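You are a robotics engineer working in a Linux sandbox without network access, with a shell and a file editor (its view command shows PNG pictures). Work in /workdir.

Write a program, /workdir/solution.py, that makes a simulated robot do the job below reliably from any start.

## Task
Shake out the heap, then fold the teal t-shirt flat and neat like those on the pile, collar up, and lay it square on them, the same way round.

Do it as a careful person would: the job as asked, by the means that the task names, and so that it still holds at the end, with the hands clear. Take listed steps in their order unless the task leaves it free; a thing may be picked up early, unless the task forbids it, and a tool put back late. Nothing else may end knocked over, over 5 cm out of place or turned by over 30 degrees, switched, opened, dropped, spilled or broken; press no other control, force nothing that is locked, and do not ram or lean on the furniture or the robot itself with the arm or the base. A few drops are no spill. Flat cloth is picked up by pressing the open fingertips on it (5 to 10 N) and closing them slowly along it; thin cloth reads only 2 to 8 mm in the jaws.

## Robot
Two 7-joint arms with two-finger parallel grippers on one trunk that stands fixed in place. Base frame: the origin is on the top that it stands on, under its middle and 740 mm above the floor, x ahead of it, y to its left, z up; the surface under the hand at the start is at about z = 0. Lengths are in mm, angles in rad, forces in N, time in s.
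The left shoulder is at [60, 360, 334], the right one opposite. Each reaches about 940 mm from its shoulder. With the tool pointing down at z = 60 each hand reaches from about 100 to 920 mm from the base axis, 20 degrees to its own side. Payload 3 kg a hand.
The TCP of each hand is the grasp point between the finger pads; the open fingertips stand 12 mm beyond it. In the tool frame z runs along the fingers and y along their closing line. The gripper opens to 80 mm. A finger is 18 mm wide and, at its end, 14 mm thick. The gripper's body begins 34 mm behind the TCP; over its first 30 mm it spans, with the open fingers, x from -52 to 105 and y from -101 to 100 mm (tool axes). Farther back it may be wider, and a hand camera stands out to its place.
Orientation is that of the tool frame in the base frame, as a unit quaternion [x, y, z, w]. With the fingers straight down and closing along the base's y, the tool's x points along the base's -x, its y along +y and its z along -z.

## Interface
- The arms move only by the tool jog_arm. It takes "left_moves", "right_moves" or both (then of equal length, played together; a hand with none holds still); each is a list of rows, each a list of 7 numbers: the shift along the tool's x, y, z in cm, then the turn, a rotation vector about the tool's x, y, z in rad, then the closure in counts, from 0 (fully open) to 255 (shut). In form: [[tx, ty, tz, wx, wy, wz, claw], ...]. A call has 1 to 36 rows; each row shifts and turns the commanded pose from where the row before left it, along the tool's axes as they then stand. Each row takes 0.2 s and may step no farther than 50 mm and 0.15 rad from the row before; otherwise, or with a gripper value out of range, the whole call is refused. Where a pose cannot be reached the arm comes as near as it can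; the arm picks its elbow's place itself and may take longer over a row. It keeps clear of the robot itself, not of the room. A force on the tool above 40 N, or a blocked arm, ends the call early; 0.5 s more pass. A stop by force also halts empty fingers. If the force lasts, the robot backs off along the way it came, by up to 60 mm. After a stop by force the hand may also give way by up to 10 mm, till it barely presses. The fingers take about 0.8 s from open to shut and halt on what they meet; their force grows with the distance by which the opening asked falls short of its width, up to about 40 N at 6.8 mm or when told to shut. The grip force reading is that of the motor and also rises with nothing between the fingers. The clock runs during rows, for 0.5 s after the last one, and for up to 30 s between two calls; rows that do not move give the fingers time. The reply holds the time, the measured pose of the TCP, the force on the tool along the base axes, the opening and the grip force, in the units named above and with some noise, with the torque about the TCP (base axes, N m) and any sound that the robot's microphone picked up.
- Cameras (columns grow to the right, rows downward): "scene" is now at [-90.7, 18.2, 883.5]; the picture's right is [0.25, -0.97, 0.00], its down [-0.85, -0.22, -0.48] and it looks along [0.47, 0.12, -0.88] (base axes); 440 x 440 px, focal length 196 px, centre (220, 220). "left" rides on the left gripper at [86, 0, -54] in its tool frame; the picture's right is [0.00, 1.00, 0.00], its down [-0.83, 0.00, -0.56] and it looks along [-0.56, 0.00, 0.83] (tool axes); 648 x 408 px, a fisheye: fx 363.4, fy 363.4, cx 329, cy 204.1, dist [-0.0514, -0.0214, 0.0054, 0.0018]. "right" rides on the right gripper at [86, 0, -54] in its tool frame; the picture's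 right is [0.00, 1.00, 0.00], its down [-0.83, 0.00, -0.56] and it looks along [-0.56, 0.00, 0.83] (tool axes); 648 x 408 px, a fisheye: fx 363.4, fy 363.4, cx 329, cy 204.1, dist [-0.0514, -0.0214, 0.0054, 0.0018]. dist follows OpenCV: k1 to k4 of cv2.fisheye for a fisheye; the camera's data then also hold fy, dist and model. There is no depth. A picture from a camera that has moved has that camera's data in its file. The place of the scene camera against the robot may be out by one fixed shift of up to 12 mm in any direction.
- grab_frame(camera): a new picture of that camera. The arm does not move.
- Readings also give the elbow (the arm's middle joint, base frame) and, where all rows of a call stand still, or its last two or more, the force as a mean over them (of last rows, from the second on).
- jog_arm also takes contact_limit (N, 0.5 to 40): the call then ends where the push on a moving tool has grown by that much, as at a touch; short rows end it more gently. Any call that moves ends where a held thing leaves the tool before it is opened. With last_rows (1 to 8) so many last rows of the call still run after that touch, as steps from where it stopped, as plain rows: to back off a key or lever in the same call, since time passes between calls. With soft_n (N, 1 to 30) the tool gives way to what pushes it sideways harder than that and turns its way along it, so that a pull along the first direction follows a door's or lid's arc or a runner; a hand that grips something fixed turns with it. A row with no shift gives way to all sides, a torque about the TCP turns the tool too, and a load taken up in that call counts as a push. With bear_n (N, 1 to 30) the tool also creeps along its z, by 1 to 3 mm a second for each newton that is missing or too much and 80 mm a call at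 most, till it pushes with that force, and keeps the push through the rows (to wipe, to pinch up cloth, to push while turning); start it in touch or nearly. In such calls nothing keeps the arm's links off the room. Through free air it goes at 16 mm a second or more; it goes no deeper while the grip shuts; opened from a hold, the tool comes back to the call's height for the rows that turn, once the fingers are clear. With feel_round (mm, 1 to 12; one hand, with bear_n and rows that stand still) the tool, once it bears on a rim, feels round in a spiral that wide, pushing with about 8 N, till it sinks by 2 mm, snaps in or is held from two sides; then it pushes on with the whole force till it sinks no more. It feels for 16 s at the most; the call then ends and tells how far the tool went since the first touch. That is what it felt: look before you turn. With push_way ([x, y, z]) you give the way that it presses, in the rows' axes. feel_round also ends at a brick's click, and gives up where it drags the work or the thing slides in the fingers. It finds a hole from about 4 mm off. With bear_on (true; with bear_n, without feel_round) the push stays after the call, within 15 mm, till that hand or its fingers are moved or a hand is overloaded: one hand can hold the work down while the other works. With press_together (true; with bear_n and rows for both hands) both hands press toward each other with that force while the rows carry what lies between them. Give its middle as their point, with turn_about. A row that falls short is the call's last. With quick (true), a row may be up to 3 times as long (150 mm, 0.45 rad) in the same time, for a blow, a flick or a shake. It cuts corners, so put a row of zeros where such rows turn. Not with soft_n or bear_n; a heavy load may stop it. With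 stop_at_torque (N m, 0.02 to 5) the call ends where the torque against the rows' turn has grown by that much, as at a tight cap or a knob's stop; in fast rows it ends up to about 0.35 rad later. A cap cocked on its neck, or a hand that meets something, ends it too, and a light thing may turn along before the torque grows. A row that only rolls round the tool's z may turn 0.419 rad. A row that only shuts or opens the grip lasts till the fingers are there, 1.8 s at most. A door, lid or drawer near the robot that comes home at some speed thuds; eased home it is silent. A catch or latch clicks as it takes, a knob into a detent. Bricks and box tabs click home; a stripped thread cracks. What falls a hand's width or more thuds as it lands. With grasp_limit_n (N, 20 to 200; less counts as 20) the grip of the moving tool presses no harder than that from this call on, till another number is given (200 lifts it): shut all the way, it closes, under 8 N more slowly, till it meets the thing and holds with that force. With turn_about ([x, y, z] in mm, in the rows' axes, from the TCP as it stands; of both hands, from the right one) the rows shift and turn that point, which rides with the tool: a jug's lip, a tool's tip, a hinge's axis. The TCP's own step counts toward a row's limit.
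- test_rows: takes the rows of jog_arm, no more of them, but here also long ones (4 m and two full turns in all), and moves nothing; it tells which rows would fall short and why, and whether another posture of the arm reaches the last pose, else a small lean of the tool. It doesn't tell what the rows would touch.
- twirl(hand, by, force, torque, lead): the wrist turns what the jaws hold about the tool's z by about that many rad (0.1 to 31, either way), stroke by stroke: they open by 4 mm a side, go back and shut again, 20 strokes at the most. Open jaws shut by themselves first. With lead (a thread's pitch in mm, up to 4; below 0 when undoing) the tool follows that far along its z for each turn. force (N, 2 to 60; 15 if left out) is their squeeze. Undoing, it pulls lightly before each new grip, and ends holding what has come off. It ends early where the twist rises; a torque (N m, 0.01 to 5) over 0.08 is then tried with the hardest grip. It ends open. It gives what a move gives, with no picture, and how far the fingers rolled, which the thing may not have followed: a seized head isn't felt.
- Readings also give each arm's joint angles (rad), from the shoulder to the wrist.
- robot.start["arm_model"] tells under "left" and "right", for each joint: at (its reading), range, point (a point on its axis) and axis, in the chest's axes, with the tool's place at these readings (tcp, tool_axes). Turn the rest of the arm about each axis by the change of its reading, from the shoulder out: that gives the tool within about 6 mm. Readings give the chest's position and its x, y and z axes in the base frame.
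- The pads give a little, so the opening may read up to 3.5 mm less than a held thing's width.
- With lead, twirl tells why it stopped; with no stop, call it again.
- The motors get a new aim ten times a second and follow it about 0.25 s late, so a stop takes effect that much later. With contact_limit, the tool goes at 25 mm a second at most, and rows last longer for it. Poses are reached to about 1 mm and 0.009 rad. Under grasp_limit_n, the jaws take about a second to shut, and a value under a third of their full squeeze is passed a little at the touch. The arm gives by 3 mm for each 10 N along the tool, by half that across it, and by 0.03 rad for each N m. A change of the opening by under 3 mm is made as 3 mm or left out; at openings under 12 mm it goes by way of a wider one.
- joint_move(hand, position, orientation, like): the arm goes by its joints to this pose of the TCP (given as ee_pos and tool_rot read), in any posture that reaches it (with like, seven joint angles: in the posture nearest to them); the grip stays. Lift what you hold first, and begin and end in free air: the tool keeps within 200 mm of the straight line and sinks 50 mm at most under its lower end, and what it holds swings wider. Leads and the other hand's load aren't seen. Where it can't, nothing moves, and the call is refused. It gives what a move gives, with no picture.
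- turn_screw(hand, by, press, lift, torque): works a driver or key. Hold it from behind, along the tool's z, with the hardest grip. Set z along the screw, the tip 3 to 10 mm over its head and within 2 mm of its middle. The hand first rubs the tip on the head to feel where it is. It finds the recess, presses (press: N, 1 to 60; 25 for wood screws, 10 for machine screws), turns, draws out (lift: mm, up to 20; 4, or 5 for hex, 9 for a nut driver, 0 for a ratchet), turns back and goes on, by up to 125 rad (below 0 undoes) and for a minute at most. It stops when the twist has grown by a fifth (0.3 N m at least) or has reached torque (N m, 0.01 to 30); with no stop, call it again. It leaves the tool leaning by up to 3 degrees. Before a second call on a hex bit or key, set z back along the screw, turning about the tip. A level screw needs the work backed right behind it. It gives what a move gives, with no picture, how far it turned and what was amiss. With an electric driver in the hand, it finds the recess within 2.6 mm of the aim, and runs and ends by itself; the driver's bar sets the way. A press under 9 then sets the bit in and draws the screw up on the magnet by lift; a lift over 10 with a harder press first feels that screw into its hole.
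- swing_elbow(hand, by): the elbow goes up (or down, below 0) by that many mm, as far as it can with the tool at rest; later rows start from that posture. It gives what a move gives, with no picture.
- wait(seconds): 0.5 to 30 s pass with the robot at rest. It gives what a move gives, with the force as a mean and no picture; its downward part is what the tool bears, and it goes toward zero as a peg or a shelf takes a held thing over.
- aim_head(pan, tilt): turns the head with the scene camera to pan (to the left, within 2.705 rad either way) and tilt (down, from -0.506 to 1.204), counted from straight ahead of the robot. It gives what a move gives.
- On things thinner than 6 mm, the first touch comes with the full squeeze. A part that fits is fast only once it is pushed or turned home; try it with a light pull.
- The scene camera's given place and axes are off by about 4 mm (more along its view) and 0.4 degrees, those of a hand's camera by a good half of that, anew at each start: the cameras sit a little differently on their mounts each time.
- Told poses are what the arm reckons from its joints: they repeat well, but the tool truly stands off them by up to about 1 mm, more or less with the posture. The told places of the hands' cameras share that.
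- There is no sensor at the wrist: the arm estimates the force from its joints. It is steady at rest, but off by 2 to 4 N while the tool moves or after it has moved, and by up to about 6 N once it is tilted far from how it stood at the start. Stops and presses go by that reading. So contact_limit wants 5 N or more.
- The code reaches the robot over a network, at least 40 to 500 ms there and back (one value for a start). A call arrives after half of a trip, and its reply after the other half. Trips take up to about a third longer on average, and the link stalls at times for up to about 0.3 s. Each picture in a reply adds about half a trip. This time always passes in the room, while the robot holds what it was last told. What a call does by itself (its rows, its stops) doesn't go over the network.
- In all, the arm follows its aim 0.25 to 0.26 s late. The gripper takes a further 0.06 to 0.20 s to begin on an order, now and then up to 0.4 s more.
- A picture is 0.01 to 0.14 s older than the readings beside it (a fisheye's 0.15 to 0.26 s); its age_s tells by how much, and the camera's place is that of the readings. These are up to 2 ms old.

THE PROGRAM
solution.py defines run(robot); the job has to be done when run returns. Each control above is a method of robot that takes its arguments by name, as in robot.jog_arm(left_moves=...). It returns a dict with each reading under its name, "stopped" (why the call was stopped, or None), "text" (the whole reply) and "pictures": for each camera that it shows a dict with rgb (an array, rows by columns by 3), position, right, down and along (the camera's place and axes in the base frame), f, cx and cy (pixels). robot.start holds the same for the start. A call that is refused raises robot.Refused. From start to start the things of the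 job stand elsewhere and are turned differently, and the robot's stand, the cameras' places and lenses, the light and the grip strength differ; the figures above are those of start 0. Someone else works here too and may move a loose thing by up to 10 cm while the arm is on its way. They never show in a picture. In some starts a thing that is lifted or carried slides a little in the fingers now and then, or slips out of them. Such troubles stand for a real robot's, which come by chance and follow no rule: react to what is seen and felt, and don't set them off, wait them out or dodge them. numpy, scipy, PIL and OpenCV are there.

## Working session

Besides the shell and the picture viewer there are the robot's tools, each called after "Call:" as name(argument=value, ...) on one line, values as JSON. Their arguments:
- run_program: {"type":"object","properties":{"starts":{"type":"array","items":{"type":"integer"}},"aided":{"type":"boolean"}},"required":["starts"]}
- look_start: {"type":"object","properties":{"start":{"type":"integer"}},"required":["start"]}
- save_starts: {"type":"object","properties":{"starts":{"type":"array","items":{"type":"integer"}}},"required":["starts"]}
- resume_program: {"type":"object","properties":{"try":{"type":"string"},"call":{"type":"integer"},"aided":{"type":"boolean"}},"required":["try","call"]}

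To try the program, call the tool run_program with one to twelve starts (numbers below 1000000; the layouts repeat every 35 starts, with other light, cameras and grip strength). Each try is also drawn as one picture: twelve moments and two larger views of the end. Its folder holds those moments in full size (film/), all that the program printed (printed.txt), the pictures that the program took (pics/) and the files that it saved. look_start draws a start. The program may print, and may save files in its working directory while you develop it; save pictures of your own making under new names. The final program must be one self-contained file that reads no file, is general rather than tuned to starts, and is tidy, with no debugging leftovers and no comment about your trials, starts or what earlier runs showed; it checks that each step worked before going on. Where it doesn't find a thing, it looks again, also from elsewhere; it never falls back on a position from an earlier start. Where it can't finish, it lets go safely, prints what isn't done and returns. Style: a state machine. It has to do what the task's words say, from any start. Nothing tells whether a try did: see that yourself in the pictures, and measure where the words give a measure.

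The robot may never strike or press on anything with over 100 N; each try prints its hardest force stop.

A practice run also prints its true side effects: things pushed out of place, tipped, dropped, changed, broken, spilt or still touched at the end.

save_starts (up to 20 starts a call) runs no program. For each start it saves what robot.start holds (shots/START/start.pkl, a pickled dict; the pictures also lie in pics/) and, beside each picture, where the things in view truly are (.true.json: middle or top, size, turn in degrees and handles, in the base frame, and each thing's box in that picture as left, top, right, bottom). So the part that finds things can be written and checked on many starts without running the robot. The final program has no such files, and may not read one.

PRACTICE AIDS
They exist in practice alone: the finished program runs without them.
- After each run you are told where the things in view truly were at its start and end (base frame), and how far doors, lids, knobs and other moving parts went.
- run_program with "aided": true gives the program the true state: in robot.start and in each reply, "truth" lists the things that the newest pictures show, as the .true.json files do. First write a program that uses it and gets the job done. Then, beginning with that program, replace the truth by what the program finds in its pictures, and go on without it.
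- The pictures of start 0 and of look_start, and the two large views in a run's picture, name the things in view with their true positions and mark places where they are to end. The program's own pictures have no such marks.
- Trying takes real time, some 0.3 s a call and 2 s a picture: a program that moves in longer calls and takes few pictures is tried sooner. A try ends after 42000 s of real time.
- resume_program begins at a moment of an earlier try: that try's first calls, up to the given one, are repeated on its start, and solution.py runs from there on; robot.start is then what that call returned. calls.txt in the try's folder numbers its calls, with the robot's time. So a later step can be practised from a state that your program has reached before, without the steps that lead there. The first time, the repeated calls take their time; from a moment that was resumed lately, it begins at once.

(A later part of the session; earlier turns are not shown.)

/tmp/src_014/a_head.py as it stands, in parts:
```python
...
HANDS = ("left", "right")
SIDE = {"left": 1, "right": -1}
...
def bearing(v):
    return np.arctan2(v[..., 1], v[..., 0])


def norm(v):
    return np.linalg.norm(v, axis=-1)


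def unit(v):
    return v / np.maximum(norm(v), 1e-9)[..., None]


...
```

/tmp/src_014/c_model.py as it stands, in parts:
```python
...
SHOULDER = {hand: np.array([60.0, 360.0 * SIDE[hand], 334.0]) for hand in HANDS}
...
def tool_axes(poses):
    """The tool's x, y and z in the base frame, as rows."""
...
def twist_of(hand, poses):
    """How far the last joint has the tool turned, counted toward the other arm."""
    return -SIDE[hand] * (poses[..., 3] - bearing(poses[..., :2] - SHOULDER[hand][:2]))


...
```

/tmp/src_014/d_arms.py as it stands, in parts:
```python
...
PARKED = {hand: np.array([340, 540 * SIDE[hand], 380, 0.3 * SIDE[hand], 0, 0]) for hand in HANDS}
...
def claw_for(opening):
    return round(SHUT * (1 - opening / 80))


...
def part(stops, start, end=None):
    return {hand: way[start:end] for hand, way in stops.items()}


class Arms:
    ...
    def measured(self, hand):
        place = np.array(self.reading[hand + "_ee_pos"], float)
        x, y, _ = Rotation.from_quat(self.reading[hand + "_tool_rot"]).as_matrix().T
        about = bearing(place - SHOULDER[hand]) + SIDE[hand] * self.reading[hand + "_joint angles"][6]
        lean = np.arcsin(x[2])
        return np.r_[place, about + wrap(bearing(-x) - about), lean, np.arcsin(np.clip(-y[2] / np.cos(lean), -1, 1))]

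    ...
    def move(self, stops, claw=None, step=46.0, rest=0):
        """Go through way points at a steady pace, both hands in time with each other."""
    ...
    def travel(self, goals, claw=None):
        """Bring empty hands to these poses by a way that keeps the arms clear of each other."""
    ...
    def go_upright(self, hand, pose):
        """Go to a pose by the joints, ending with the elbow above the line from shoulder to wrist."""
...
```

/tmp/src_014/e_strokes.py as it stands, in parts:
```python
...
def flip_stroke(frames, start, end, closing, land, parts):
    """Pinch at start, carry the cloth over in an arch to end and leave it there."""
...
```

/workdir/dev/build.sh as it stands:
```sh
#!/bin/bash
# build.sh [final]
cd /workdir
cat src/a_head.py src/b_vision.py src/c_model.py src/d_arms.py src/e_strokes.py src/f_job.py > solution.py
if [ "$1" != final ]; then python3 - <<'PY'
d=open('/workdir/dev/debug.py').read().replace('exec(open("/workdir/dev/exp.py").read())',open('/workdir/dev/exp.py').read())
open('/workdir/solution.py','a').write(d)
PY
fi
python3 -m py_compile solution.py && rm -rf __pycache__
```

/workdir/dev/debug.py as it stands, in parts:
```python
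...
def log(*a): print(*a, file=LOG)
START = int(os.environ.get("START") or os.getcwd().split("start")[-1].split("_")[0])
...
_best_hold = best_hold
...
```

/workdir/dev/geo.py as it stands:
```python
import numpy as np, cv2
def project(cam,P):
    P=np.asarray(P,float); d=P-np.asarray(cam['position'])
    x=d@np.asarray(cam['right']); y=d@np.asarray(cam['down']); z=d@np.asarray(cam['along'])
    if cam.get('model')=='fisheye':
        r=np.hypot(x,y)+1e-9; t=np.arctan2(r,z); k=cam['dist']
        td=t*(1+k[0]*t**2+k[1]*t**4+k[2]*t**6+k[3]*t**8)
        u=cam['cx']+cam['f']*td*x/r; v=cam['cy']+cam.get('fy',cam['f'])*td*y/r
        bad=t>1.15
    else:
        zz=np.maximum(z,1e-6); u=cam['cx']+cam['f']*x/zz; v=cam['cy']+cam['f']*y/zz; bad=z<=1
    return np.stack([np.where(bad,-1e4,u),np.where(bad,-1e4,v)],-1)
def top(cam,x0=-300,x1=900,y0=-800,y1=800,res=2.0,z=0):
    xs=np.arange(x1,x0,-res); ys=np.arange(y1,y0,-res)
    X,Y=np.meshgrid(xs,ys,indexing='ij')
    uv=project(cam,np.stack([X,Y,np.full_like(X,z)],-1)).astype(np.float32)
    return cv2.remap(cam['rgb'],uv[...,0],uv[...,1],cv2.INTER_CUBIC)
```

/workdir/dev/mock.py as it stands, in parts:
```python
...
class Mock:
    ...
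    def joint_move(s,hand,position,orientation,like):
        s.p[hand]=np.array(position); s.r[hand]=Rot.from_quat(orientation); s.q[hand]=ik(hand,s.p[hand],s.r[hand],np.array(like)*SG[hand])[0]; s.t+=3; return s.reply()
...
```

View /tmp/a.png

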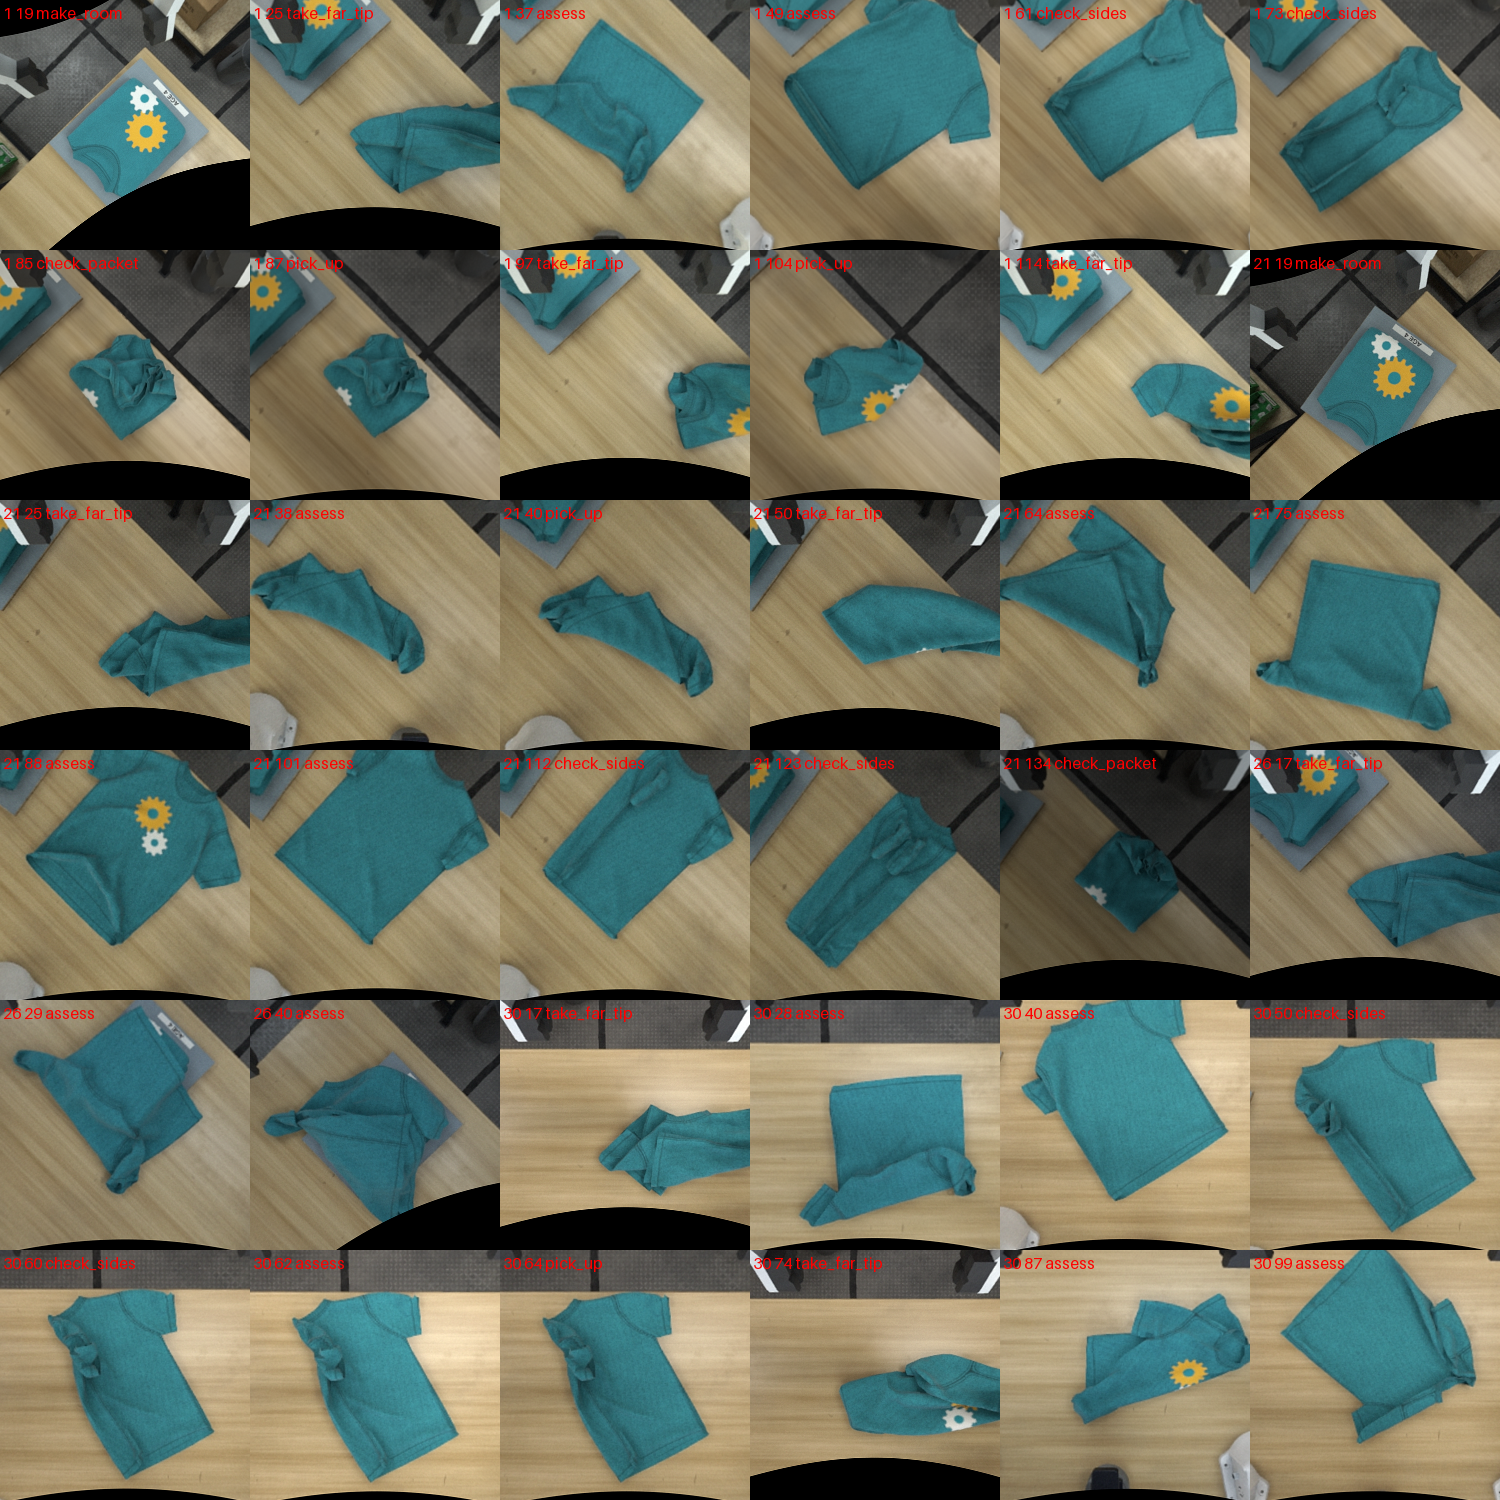

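```bash
cd /workdir && cat > dev/exp.py <<'EOF'
K = START // 35
def upright(s, hand, pose, q5, q3=0.0):
    inward = -SIDE[hand] * bearing(pose[:2] - SHOULDER[hand][:2])
    like = [inward - q3, 0.1, q3, 2.8, q5, 0.3, -twist_of(hand, pose) - q5]
    try:
        s.reading = s.robot.joint_move(hand=hand, position=pose[:3].tolist(), like=[float(q) for q in like],
                                       orientation=Rotation.from_matrix(tool_axes(pose).T).as_quat().tolist())
    except s.robot.Refused as e:
        log("RES refused", hand, str(e)[:150]); return False
    s.pose[hand] = s.measured(hand); return True
def setup(job):
    def test():
        a = job.arms; V = K % 4; x = (205, 240, 280)[K // 4]
        qs = lambda: [np.round(np.array(a.reading[h + "_joint angles"])[[2, 4, 5]], 1).tolist() for h in HANDS]
        for y, ang, half in ((0, 0, 66), (-40, 0.0, 60), (50, 0, 66), (30, -0.5, 66), (-50, 0.5, 66), (0, 0.25, 60), (40, -0.8, 66), (-90, 0.3, 66)):
            fr = np.array([[x, y, ang]])
            paths = [flip_stroke(fr, (10, c), (386, c), 0, 42, 14)[:, :7] for c in (half, -half)]
            for p in paths: p[:, 1, 2] += 8
            sc, st = _best_hold(paths, job.above_pile, hands=HANDS)
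            st = {h: st[h][0] for h in HANDS}
            if V == 3:
                for h in HANDS: st[h][:, 4] = np.where(st[h][:, 4] == 0, 0, np.sign(st[h][:, 4]) * 0.0)
            out = unit(st["left"][0] - st["right"][0]) * (1, 1, 0, 0, 0, 0); out = out / norm(out)
            res = "ok"; trail = []
            try:
                a.travel(PARKED, claw=0)
                if V == 0: a.travel({h: st[h][0] for h in HANDS})
                else:
                    a.travel({h: st[h][0] + SIDE[h] * 40 * out for h in HANDS})
                    for h in HANDS:
                        if not upright(a, h, st[h][0], (0, 0, -0.6, -0.3)[V]): a.move({h: st[h][:1]})
                trail.append(qs())
                a.move(part(st, 1, 2), claw_for(40), step=30.0); trail.append(qs())
                a.move(part(st, 2), step=32.0); trail.append(qs())
            except Trouble as t:
                res = "FAIL " + str(t)[:70]; trail.append(qs())
                with contextlib.suppress(Trouble): a.move({h: (a.pose[h] + SIDE[h] * 30 * out + (0, 0, 90, 0, 0, 0))[None] for h in HANDS})
            log("RES", V, x, y, ang, half, "score %.0f" % sc[0], "lean", [float(st[h][0, 4]) for h in HANDS], res, *trail)
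            with contextlib.suppress(Trouble): a.travel(PARKED, claw=0)
            for h in HANDS: a.go_upright(h, PARKED[h])
    return test
EOF
dev/build.sh; sed -n 1,200p dev/mock.py | head -60
```

```text
"""Kinematic stand-in with synthetic pictures, to catch program errors before a real try."""
import sys, os, pickle, json, runpy, inspect, numpy as np, cv2
sys.path.insert(0,'/workdir/dev')
from kin import *
import geo
SG={'left':1,'right':1}
class Refused(Exception): pass
def W(F,pts):
    pts=np.array(pts,float); c,s=np.cos(F[2]),np.sin(F[2]); return F[:2]+pts@np.array([[c,s],[-s,c]])
def sym(h): return list(h)+[(a,-b) for a,b in h[::-1]]
HALF=[(0,156),(250,156),(250,195),(325,225),(385,150),(412,70),(432,50),(418,0)]
FOLDED=[(0,84),(405,96),(412,70),(432,50),(418,0)]
class Mock:
    Refused=Refused
    def __init__(s,i):
        s.start=pickle.load(open(f'/workdir/shots/{i}/start.pkl','rb'))
        T=json.load(open(f'/workdir/shots/{i}/pics/000_scene.true.json'))['things']
        P=[t for t in T if t['name'].startswith('folded')]
        s.pile=np.array([*P[0]['centre'][:2],np.radians(P[0]['yaw']-90)]) if P else np.array([312,175,0.0])
        import glob,view
        ov=[f for r in sorted(glob.glob(f'/workdir/runs/*_start{i}'))[::-1] for f in view.pics(r,'scene')[1:2] if abs(view.load(f)['right'][0])<0.02]
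        if ov: s.start['pictures']['scene']=view.load(ov[0])
        s.bg=geo.top(s.start['pictures']['scene'],-300,1100,-900,900,res=2)
        f=s.bg.astype(float); m=cv2.dilate(((f[...,1]-f[...,0])>0.12*(f[...,1]+f[...,0])).astype(np.uint8),np.ones((15,15),np.uint8))
        c=T[0]['centre']; q=s.px(np.array(c[:2])); wood=np.median(s.bg[q[1]+70:q[1]+90,q[0]-20:q[0]+20].reshape(-1,3),0)
        k=np.zeros_like(m); cv2.circle(k,tuple(map(int,q)),95,1,-1); s.bg[(m>0)&(k>0)]=wood
        cv2.fillPoly(s.bg,[s.px(W(s.pile,sym([(-160,150),(165,150)])))],tuple(map(int,wood)))
        tip=np.array(T[0]['own_corners'][2][:2]); F=np.r_[c[:2],np.arctan2(*(tip-c[:2])[::-1])]
        s.shirt=W(F,[(130,0),(70,70),(0,85),(-100,40),(-90,-50),(0,-85),(70,-60)])
        s.p={h:np.array(s.start[h+'_ee_pos']) for h in ('left','right')}
        s.r={h:Rot.from_quat(s.start[h+'_tool_rot']) for h in s.p}
        s.q={h:np.array(s.start[h+'_joint angles']) for h in s.p}
        s.w={h:80. for h in s.p}; s.t=0; s.sides=[]; s.onpile=False
    def px(s,p): return np.stack([(900-p[...,1])/2,(1100-p[...,0])/2],-1).round().astype(np.int32)
    def reply(s):
        d=dict(s.start); d['time']=round(s.t,1); d['pictures']={}
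        for h in s.p:
            d[h+'_ee_pos']=s.p[h].round(1).tolist(); d[h+'_tool_rot']=s.r[h].as_quat().tolist(); d[h+'_width']=round(s.w[h]); d[h+'_joint angles']=s.q[h].tolist(); d[h+'_force']=[0,0,7]
        return d
    def jog_arm(s,left_moves=None,right_moves=None,quick=False,**kw):
        if left_moves and right_moves: assert len(left_moves)==len(right_moves)
        for h,m in (('left',left_moves),('right',right_moves)):
            if not m: continue
            assert 1<=len(m)<=36; n=len(m); json.dumps(m); bad=0
            for row in m:
                k=3 if quick else 1
                assert np.linalg.norm(row[:3])<=5*k+1e-6 and np.linalg.norm(row[3:6])<=0.15*k+1e-6 and 0<=row[6]<=255,row
                s.p[h]=s.p[h]+s.r[h].apply(np.array(row[:3])*10); s.r[h]=s.r[h]*Rot.from_rotvec(row[3:6]); s.w[h]=max(3.,80*(1-row[6]/255))
                s.q[h],e,a=ik(h,s.p[h],s.r[h],s.q[h],it=12)
                if e>8 or a>0.05: bad=(s.p[h].round(),round(e),round(a,2),s.q[h].round(2))
            if bad: print('!!! SHORT',h,bad)
        for fr in inspect.stack():
            L=fr.frame.f_locals; fn=fr.function
            if fn=='shake' and 'frames' in L: s.shirt=W(L['frames'][0],[(55,0),(110,60),(300,70),(400,10),(300,-60),(110,-70)])
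            if fn=='spread' and 'frames' in L: s.shirt=W(L['frames'][0],sym([(0,156),(250,156),(260,215),(330,230),(345,50)]))
            if fn=='turn_over' and 'best' in L: s.F=L['frames'][L['best']]; s.shirt=W(s.F,sym(HALF)); s.sides=[]
            if fn=='fold_side' and 'sign' in L and kw.get('bear_n') and L['sign'] not in s.sides:
                s.sides.append(L['sign']); a,b=(FOLDED if k in s.sides else HALF for k in (1,-1)); s.shirt=W(s.F,list(a)+[(x,-y) for x,y in b[::-1]])
            if fn=='fold_half' and kw.get('bear_n'): s.shirt=W(s.F,sym([(206,90)]+FOLDED[1:]))
            if fn=='slide_board' and 'poses' in L and np.linalg.norm(s.p[L['hand']]-L['poses'][3][:3])<3: s.pile[:2]=W(s.pile,[(0,L['distance'])])[0]
```

Call:
run_program(starts=[4,39,74,109,144,179,214,249,284,319,354,389], aided=true)

```text
start 4: the program ran to its end; ended at 148 s after 57 calls; force stops 0; side effects: none; picture: runs/017_start4/film.png
truly, at the start (base frame, mm): teal t-shirt middle [438.0, -189.0, 32.0], its own corners (two of the hem, then the upper outer ends) [[516.0, -173.0, 1.0], [445.0, -191.0, 1.0], [376.0, -98.0, 1.0], [503.0, -257.0, 1.0]], the middle of its top edge [352.0, -177.0, 5.0], 21% lying open; folded teal t-shirt middle [512.0, 204.0, 40.0], turned 110.0 degrees; folded teal t-shirt middle [504.0, 194.0, 19.0], turned 107.0 degrees; shirt board middle [520.0, 202.0, 5.0], turned 108.0 degrees
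truly, at the end (base frame, mm): teal t-shirt middle [438.0, -189.0, 32.0], its own corners (two of the hem, then the upper outer ends) [[516.0, -173.0, 1.0], [445.0, -191.0, 1.0], [376.0, -98.0, 1.0], [503.0, -257.0, 1.0]], the middle of its top edge [352.0, -177.0, 5.0], 21% lying open
test

start 39: the program ran to its end; ended at 194 s after 73 calls; force stops 0; side effects: none; picture: runs/017_start39/film.png
truly, at the start (base frame, mm): teal t-shirt middle [438.0, -189.0, 32.0], its own corners (two of the hem, then the upper outer ends) [[516.0, -173.0, 1.0], [445.0, -191.0, 1.0], [376.0, -98.0, 1.0], [503.0, -257.0, 1.0]], the middle of its top edge [352.0, -177.0, 5.0], 21% lying open; folded teal t-shirt middle [512.0, 204.0, 40.0], turned 110.0 degrees; folded teal t-shirt middle [504.0, 194.0, 19.0], turned 107.0 degrees; shirt board middle [520.0, 202.0, 5.0], turned 108.0 degrees
truly, at the end (base frame, mm): teal t-shirt middle [438.0, -189.0, 32.0], its own corners (two of the hem, then the upper outer ends) [[516.0, -173.0, 1.0], [445.0, -191.0, 1.0], [376.0, -98.0, 1.0], [503.0, -257.0, 1.0]], the middle of its top edge [352.0, -177.0, 5.0], 21% lying open
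test

start 74: the program ran to its end; ended at 190 s after 72 calls; force stops 0; side effects: none; picture: runs/017_start74/film.png
truly, at the start (base frame, mm): teal t-shirt middle [438.0, -189.0, 32.0], its own corners (two of the hem, then the upper outer ends) [[516.0, -173.0, 1.0], [445.0, -191.0, 1.0], [376.0, -98.0, 1.0], [503.0, -257.0, 1.0]], the middle of its top edge [352.0, -177.0, 5.0], 21% lying open; folded teal t-shirt middle [512.0, 204.0, 40.0], turned 110.0 degrees; folded teal t-shirt middle [504.0, 194.0, 19.0], turned 107.0 degrees; shirt board middle [520.0, 202.0, 5.0], turned 108.0 degrees
truly, at the end (base frame, mm): teal t-shirt middle [438.0, -189.0, 32.0], its own corners (two of the hem, then the upper outer ends) [[516.0, -173.0, 1.0], [445.0, -191.0, 1.0], [376.0, -98.0, 1.0], [503.0, -257.0, 1.0]], the middle of its top edge [352.0, -177.0, 5.0], 21% lying open
test

start 109: the program ran to its end; ended at 153 s after 66 calls; force stops 0; side effects: none; picture: runs/017_start109/film.png
truly, at the start (base frame, mm): teal t-shirt middle [438.0, -189.0, 32.0], its own corners (two of the hem, then the upper outer ends) [[516.0, -173.0, 1.0], [445.0, -191.0, 1.0], [376.0, -98.0, 1.0], [503.0, -257.0, 1.0]], the middle of its top edge [352.0, -177.0, 5.0], 21% lying open; folded teal t-shirt middle [512.0, 204.0, 40.0], turned 110.0 degrees; folded teal t-shirt middle [504.0, 194.0, 19.0], turned 107.0 degrees; shirt board middle [520.0, 202.0, 5.0], turned 108.0 degrees
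truly, at the end (base frame, mm): teal t-shirt middle [438.0, -189.0, 32.0], its own corners (two of the hem, then the upper outer ends) [[516.0, -173.0, 1.0], [445.0, -191.0, 1.0], [376.0, -98.0, 1.0], [503.0, -257.0, 1.0]], the middle of its top edge [352.0, -177.0, 5.0], 21% lying open
test

start 144: the program ran to its end; ended at 125 s after 56 calls; force stops 0; side effects: none; picture: runs/017_start144/film.png
truly, at the start (base frame, mm): teal t-shirt middle [438.0, -189.0, 32.0], its own corners (two of the hem, then the upper outer ends) [[516.0, -174.0, 1.0], [445.0, -191.0, 1.0], [376.0, -98.0, 1.0], [503.0, -258.0, 1.0]], the middle of its top edge [352.0, -178.0, 5.0], 21% lying open; folded teal t-shirt middle [512.0, 204.0, 40.0], turned 110.0 degrees; folded teal t-shirt middle [504.0, 194.0, 19.0], turned 107.0 degrees; shirt board middle [520.0, 201.0, 5.0], turned 108.0 degrees
truly, at the end (base frame, mm): teal t-shirt middle [438.0, -189.0, 32.0], its own corners (two of the hem, then the upper outer ends) [[516.0, -174.0, 1.0], [445.0, -191.0, 1.0], [376.0, -98.0, 1.0], [503.0, -258.0, 1.0]], the middle of its top edge [352.0, -178.0, 5.0], 21% lying open
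test

start 179: the program ran to its end; ended at 163 s after 72 calls; force stops 0; side effects: none; picture: runs/017_start179/film.png
truly, at the start (base frame, mm): teal t-shirt middle [438.0, -189.0, 32.0], its own corners (two of the hem, then the upper outer ends) [[516.0, -173.0, 1.0], [445.0, -191.0, 1.0], [376.0, -98.0, 1.0], [503.0, -257.0, 1.0]], the middle of its top edge [352.0, -177.0, 5.0], 21% lying open; folded teal t-shirt middle [512.0, 204.0, 40.0], turned 110.0 degrees; folded teal t-shirt middle [504.0, 194.0, 19.0], turned 107.0 degrees; shirt board middle [520.0, 202.0, 5.0], turned 108.0 degrees
truly, at the end (base frame, mm): teal t-shirt middle [438.0, -189.0, 32.0], its own corners (two of the hem, then the upper outer ends) [[516.0, -173.0, 1.0], [445.0, -191.0, 1.0], [376.0, -98.0, 1.0], [503.0, -257.0, 1.0]], the middle of its top edge [352.0, -177.0, 5.0], 21% lying open
test

start 214: the program ran to its end; ended at 199 s after 73 calls; force stops 0; side effects: none; picture: runs/017_start214/film.png
truly, at the start (base frame, mm): teal t-shirt middle [438.0, -189.0, 32.0], its own corners (two of the hem, then the upper outer ends) [[516.0, -173.0, 1.0], [445.0, -191.0, 1.0], [376.0, -98.0, 1.0], [503.0, -257.0, 1.0]], the middle of its top edge [352.0, -177.0, 5.0], 21% lying open; folded teal t-shirt middle [512.0, 204.0, 40.0], turned 110.0 degrees; folded teal t-shirt middle [504.0, 194.0, 19.0], turned 107.0 degrees; shirt board middle [520.0, 202.0, 5.0], turned 108.0 degrees
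truly, at the end (base frame, mm): teal t-shirt middle [438.0, -189.0, 32.0], its own corners (two of the hem, then the upper outer ends) [[516.0, -173.0, 1.0], [445.0, -191.0, 1.0], [376.0, -98.0, 1.0], [503.0, -257.0, 1.0]], the middle of its top edge [352.0, -177.0, 5.0], 21% lying open
test

start 249: the program ran to its end; ended at 172 s after 73 calls; force stops 0; side effects: none; picture: runs/017_start249/film.png
truly, at the start (base frame, mm): teal t-shirt middle [438.0, -189.0, 32.0], its own corners (two of the hem, then the upper outer ends) [[516.0, -173.0, 1.0], [445.0, -191.0, 1.0], [376.0, -98.0, 1.0], [503.0, -257.0, 1.0]], the middle of its top edge [352.0, -177.0, 5.0], 21% lying open; folded teal t-shirt middle [512.0, 204.0, 40.0], turned 110.0 degrees; folded teal t-shirt middle [504.0, 194.0, 19.0], turned 107.0 degrees; shirt board middle [520.0, 202.0, 5.0], turned 108.0 degrees
truly, at the end (base frame, mm): teal t-shirt middle [438.0, -189.0, 32.0], its own corners (two of the hem, then the upper outer ends) [[516.0, -173.0, 1.0], [445.0, -191.0, 1.0], [376.0, -98.0, 1.0], [503.0, -257.0, 1.0]], the middle of its top edge [352.0, -177.0, 5.0], 21% lying open
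test

start 284: the program ran to its end; ended at 133 s after 56 calls; force stops 0; side effects: none; picture: runs/017_start284/film.png
truly, at the start (base frame, mm): teal t-shirt middle [438.0, -189.0, 32.0], its own corners (two of the hem, then the upper outer ends) [[516.0, -173.0, 1.0], [445.0, -191.0, 1.0], [376.0, -98.0, 1.0], [503.0, -257.0, 1.0]], the middle of its top edge [352.0, -177.0, 5.0], 21% lying open; folded teal t-shirt middle [512.0, 204.0, 40.0], turned 110.0 degrees; folded teal t-shirt middle [504.0, 194.0, 19.0], turned 107.0 degrees; shirt board middle [520.0, 202.0, 5.0], turned 108.0 degrees
truly, at the end (base frame, mm): teal t-shirt middle [438.0, -189.0, 32.0], its own corners (two of the hem, then the upper outer ends) [[516.0, -173.0, 1.0], [445.0, -191.0, 1.0], [376.0, -98.0, 1.0], [503.0, -257.0, 1.0]], the middle of its top edge [352.0, -177.0, 5.0], 21% lying open
test

start 319: the program ran to its end; ended at 153 s after 72 calls; force stops 0; side effects: none; picture: runs/017_start319/film.png
truly, at the start (base frame, mm): teal t-shirt middle [438.0, -189.0, 32.0], its own corners (two of the hem, then the upper outer ends) [[516.0, -173.0, 1.0], [445.0, -191.0, 1.0], [376.0, -98.0, 1.0], [503.0, -257.0, 1.0]], the middle of its top edge [352.0, -177.0, 5.0], 21% lying open; folded teal t-shirt middle [512.0, 204.0, 40.0], turned 110.0 degrees; folded teal t-shirt middle [504.0, 194.0, 19.0], turned 107.0 degrees; shirt board middle [520.0, 202.0, 5.0], turned 108.0 degrees
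truly, at the end (base frame, mm): teal t-shirt middle [438.0, -189.0, 32.0], its own corners (two of the hem, then the upper outer ends) [[516.0, -173.0, 1.0], [445.0, -191.0, 1.0], [376.0, -98.0, 1.0], [503.0, -257.0, 1.0]], the middle of its top edge [352.0, -177.0, 5.0], 21% lying open
test

start 354: the program ran to its end; ended at 151 s after 72 calls; force stops 0; side effects: none; picture: runs/017_start354/film.png
truly, at the start (base frame, mm): teal t-shirt middle [438.0, -189.0, 32.0], its own corners (two of the hem, then the upper outer ends) [[516.0, -173.0, 1.0], [445.0, -191.0, 1.0], [376.0, -98.0, 1.0], [503.0, -257.0, 1.0]], the middle of its top edge [352.0, -177.0, 5.0], 21% lying open; folded teal t-shirt middle [512.0, 204.0, 40.0], turned 110.0 degrees; folded teal t-shirt middle [504.0, 194.0, 19.0], turned 107.0 degrees; shirt board middle [520.0, 202.0, 5.0], turned 108.0 degrees
truly, at the end (base frame, mm): teal t-shirt middle [438.0, -189.0, 32.0], its own corners (two of the hem, then the upper outer ends) [[516.0, -173.0, 1.0], [445.0, -191.0, 1.0], [376.0, -98.0, 1.0], [503.0, -257.0, 1.0]], the middle of its top edge [352.0, -177.0, 5.0], 21% lying open
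test

start 389: the program ran to its end; ended at 155 s after 72 calls; force stops 0; side effects: none; picture: runs/017_start389/film.png
truly, at the start (base frame, mm): teal t-shirt middle [438.0, -189.0, 32.0], its own corners (two of the hem, then the upper outer ends) [[516.0, -173.0, 1.0], [445.0, -191.0, 1.0], [376.0, -98.0, 1.0], [503.0, -257.0, 1.0]], the middle of its top edge [352.0, -177.0, 5.0], 21% lying open; folded teal t-shirt middle [512.0, 204.0, 40.0], turned 110.0 degrees; folded teal t-shirt middle [504.0, 194.0, 19.0], turned 107.0 degrees; shirt board middle [520.0, 202.0, 5.0], turned 108.0 degrees
truly, at the end (base frame, mm): teal t-shirt middle [438.0, -189.0, 32.0], its own corners (two of the hem, then the upper outer ends) [[516.0, -173.0, 1.0], [445.0, -191.0, 1.0], [376.0, -98.0, 1.0], [503.0, -257.0, 1.0]], the middle of its top edge [352.0, -177.0, 5.0], 21% lying open
test
```

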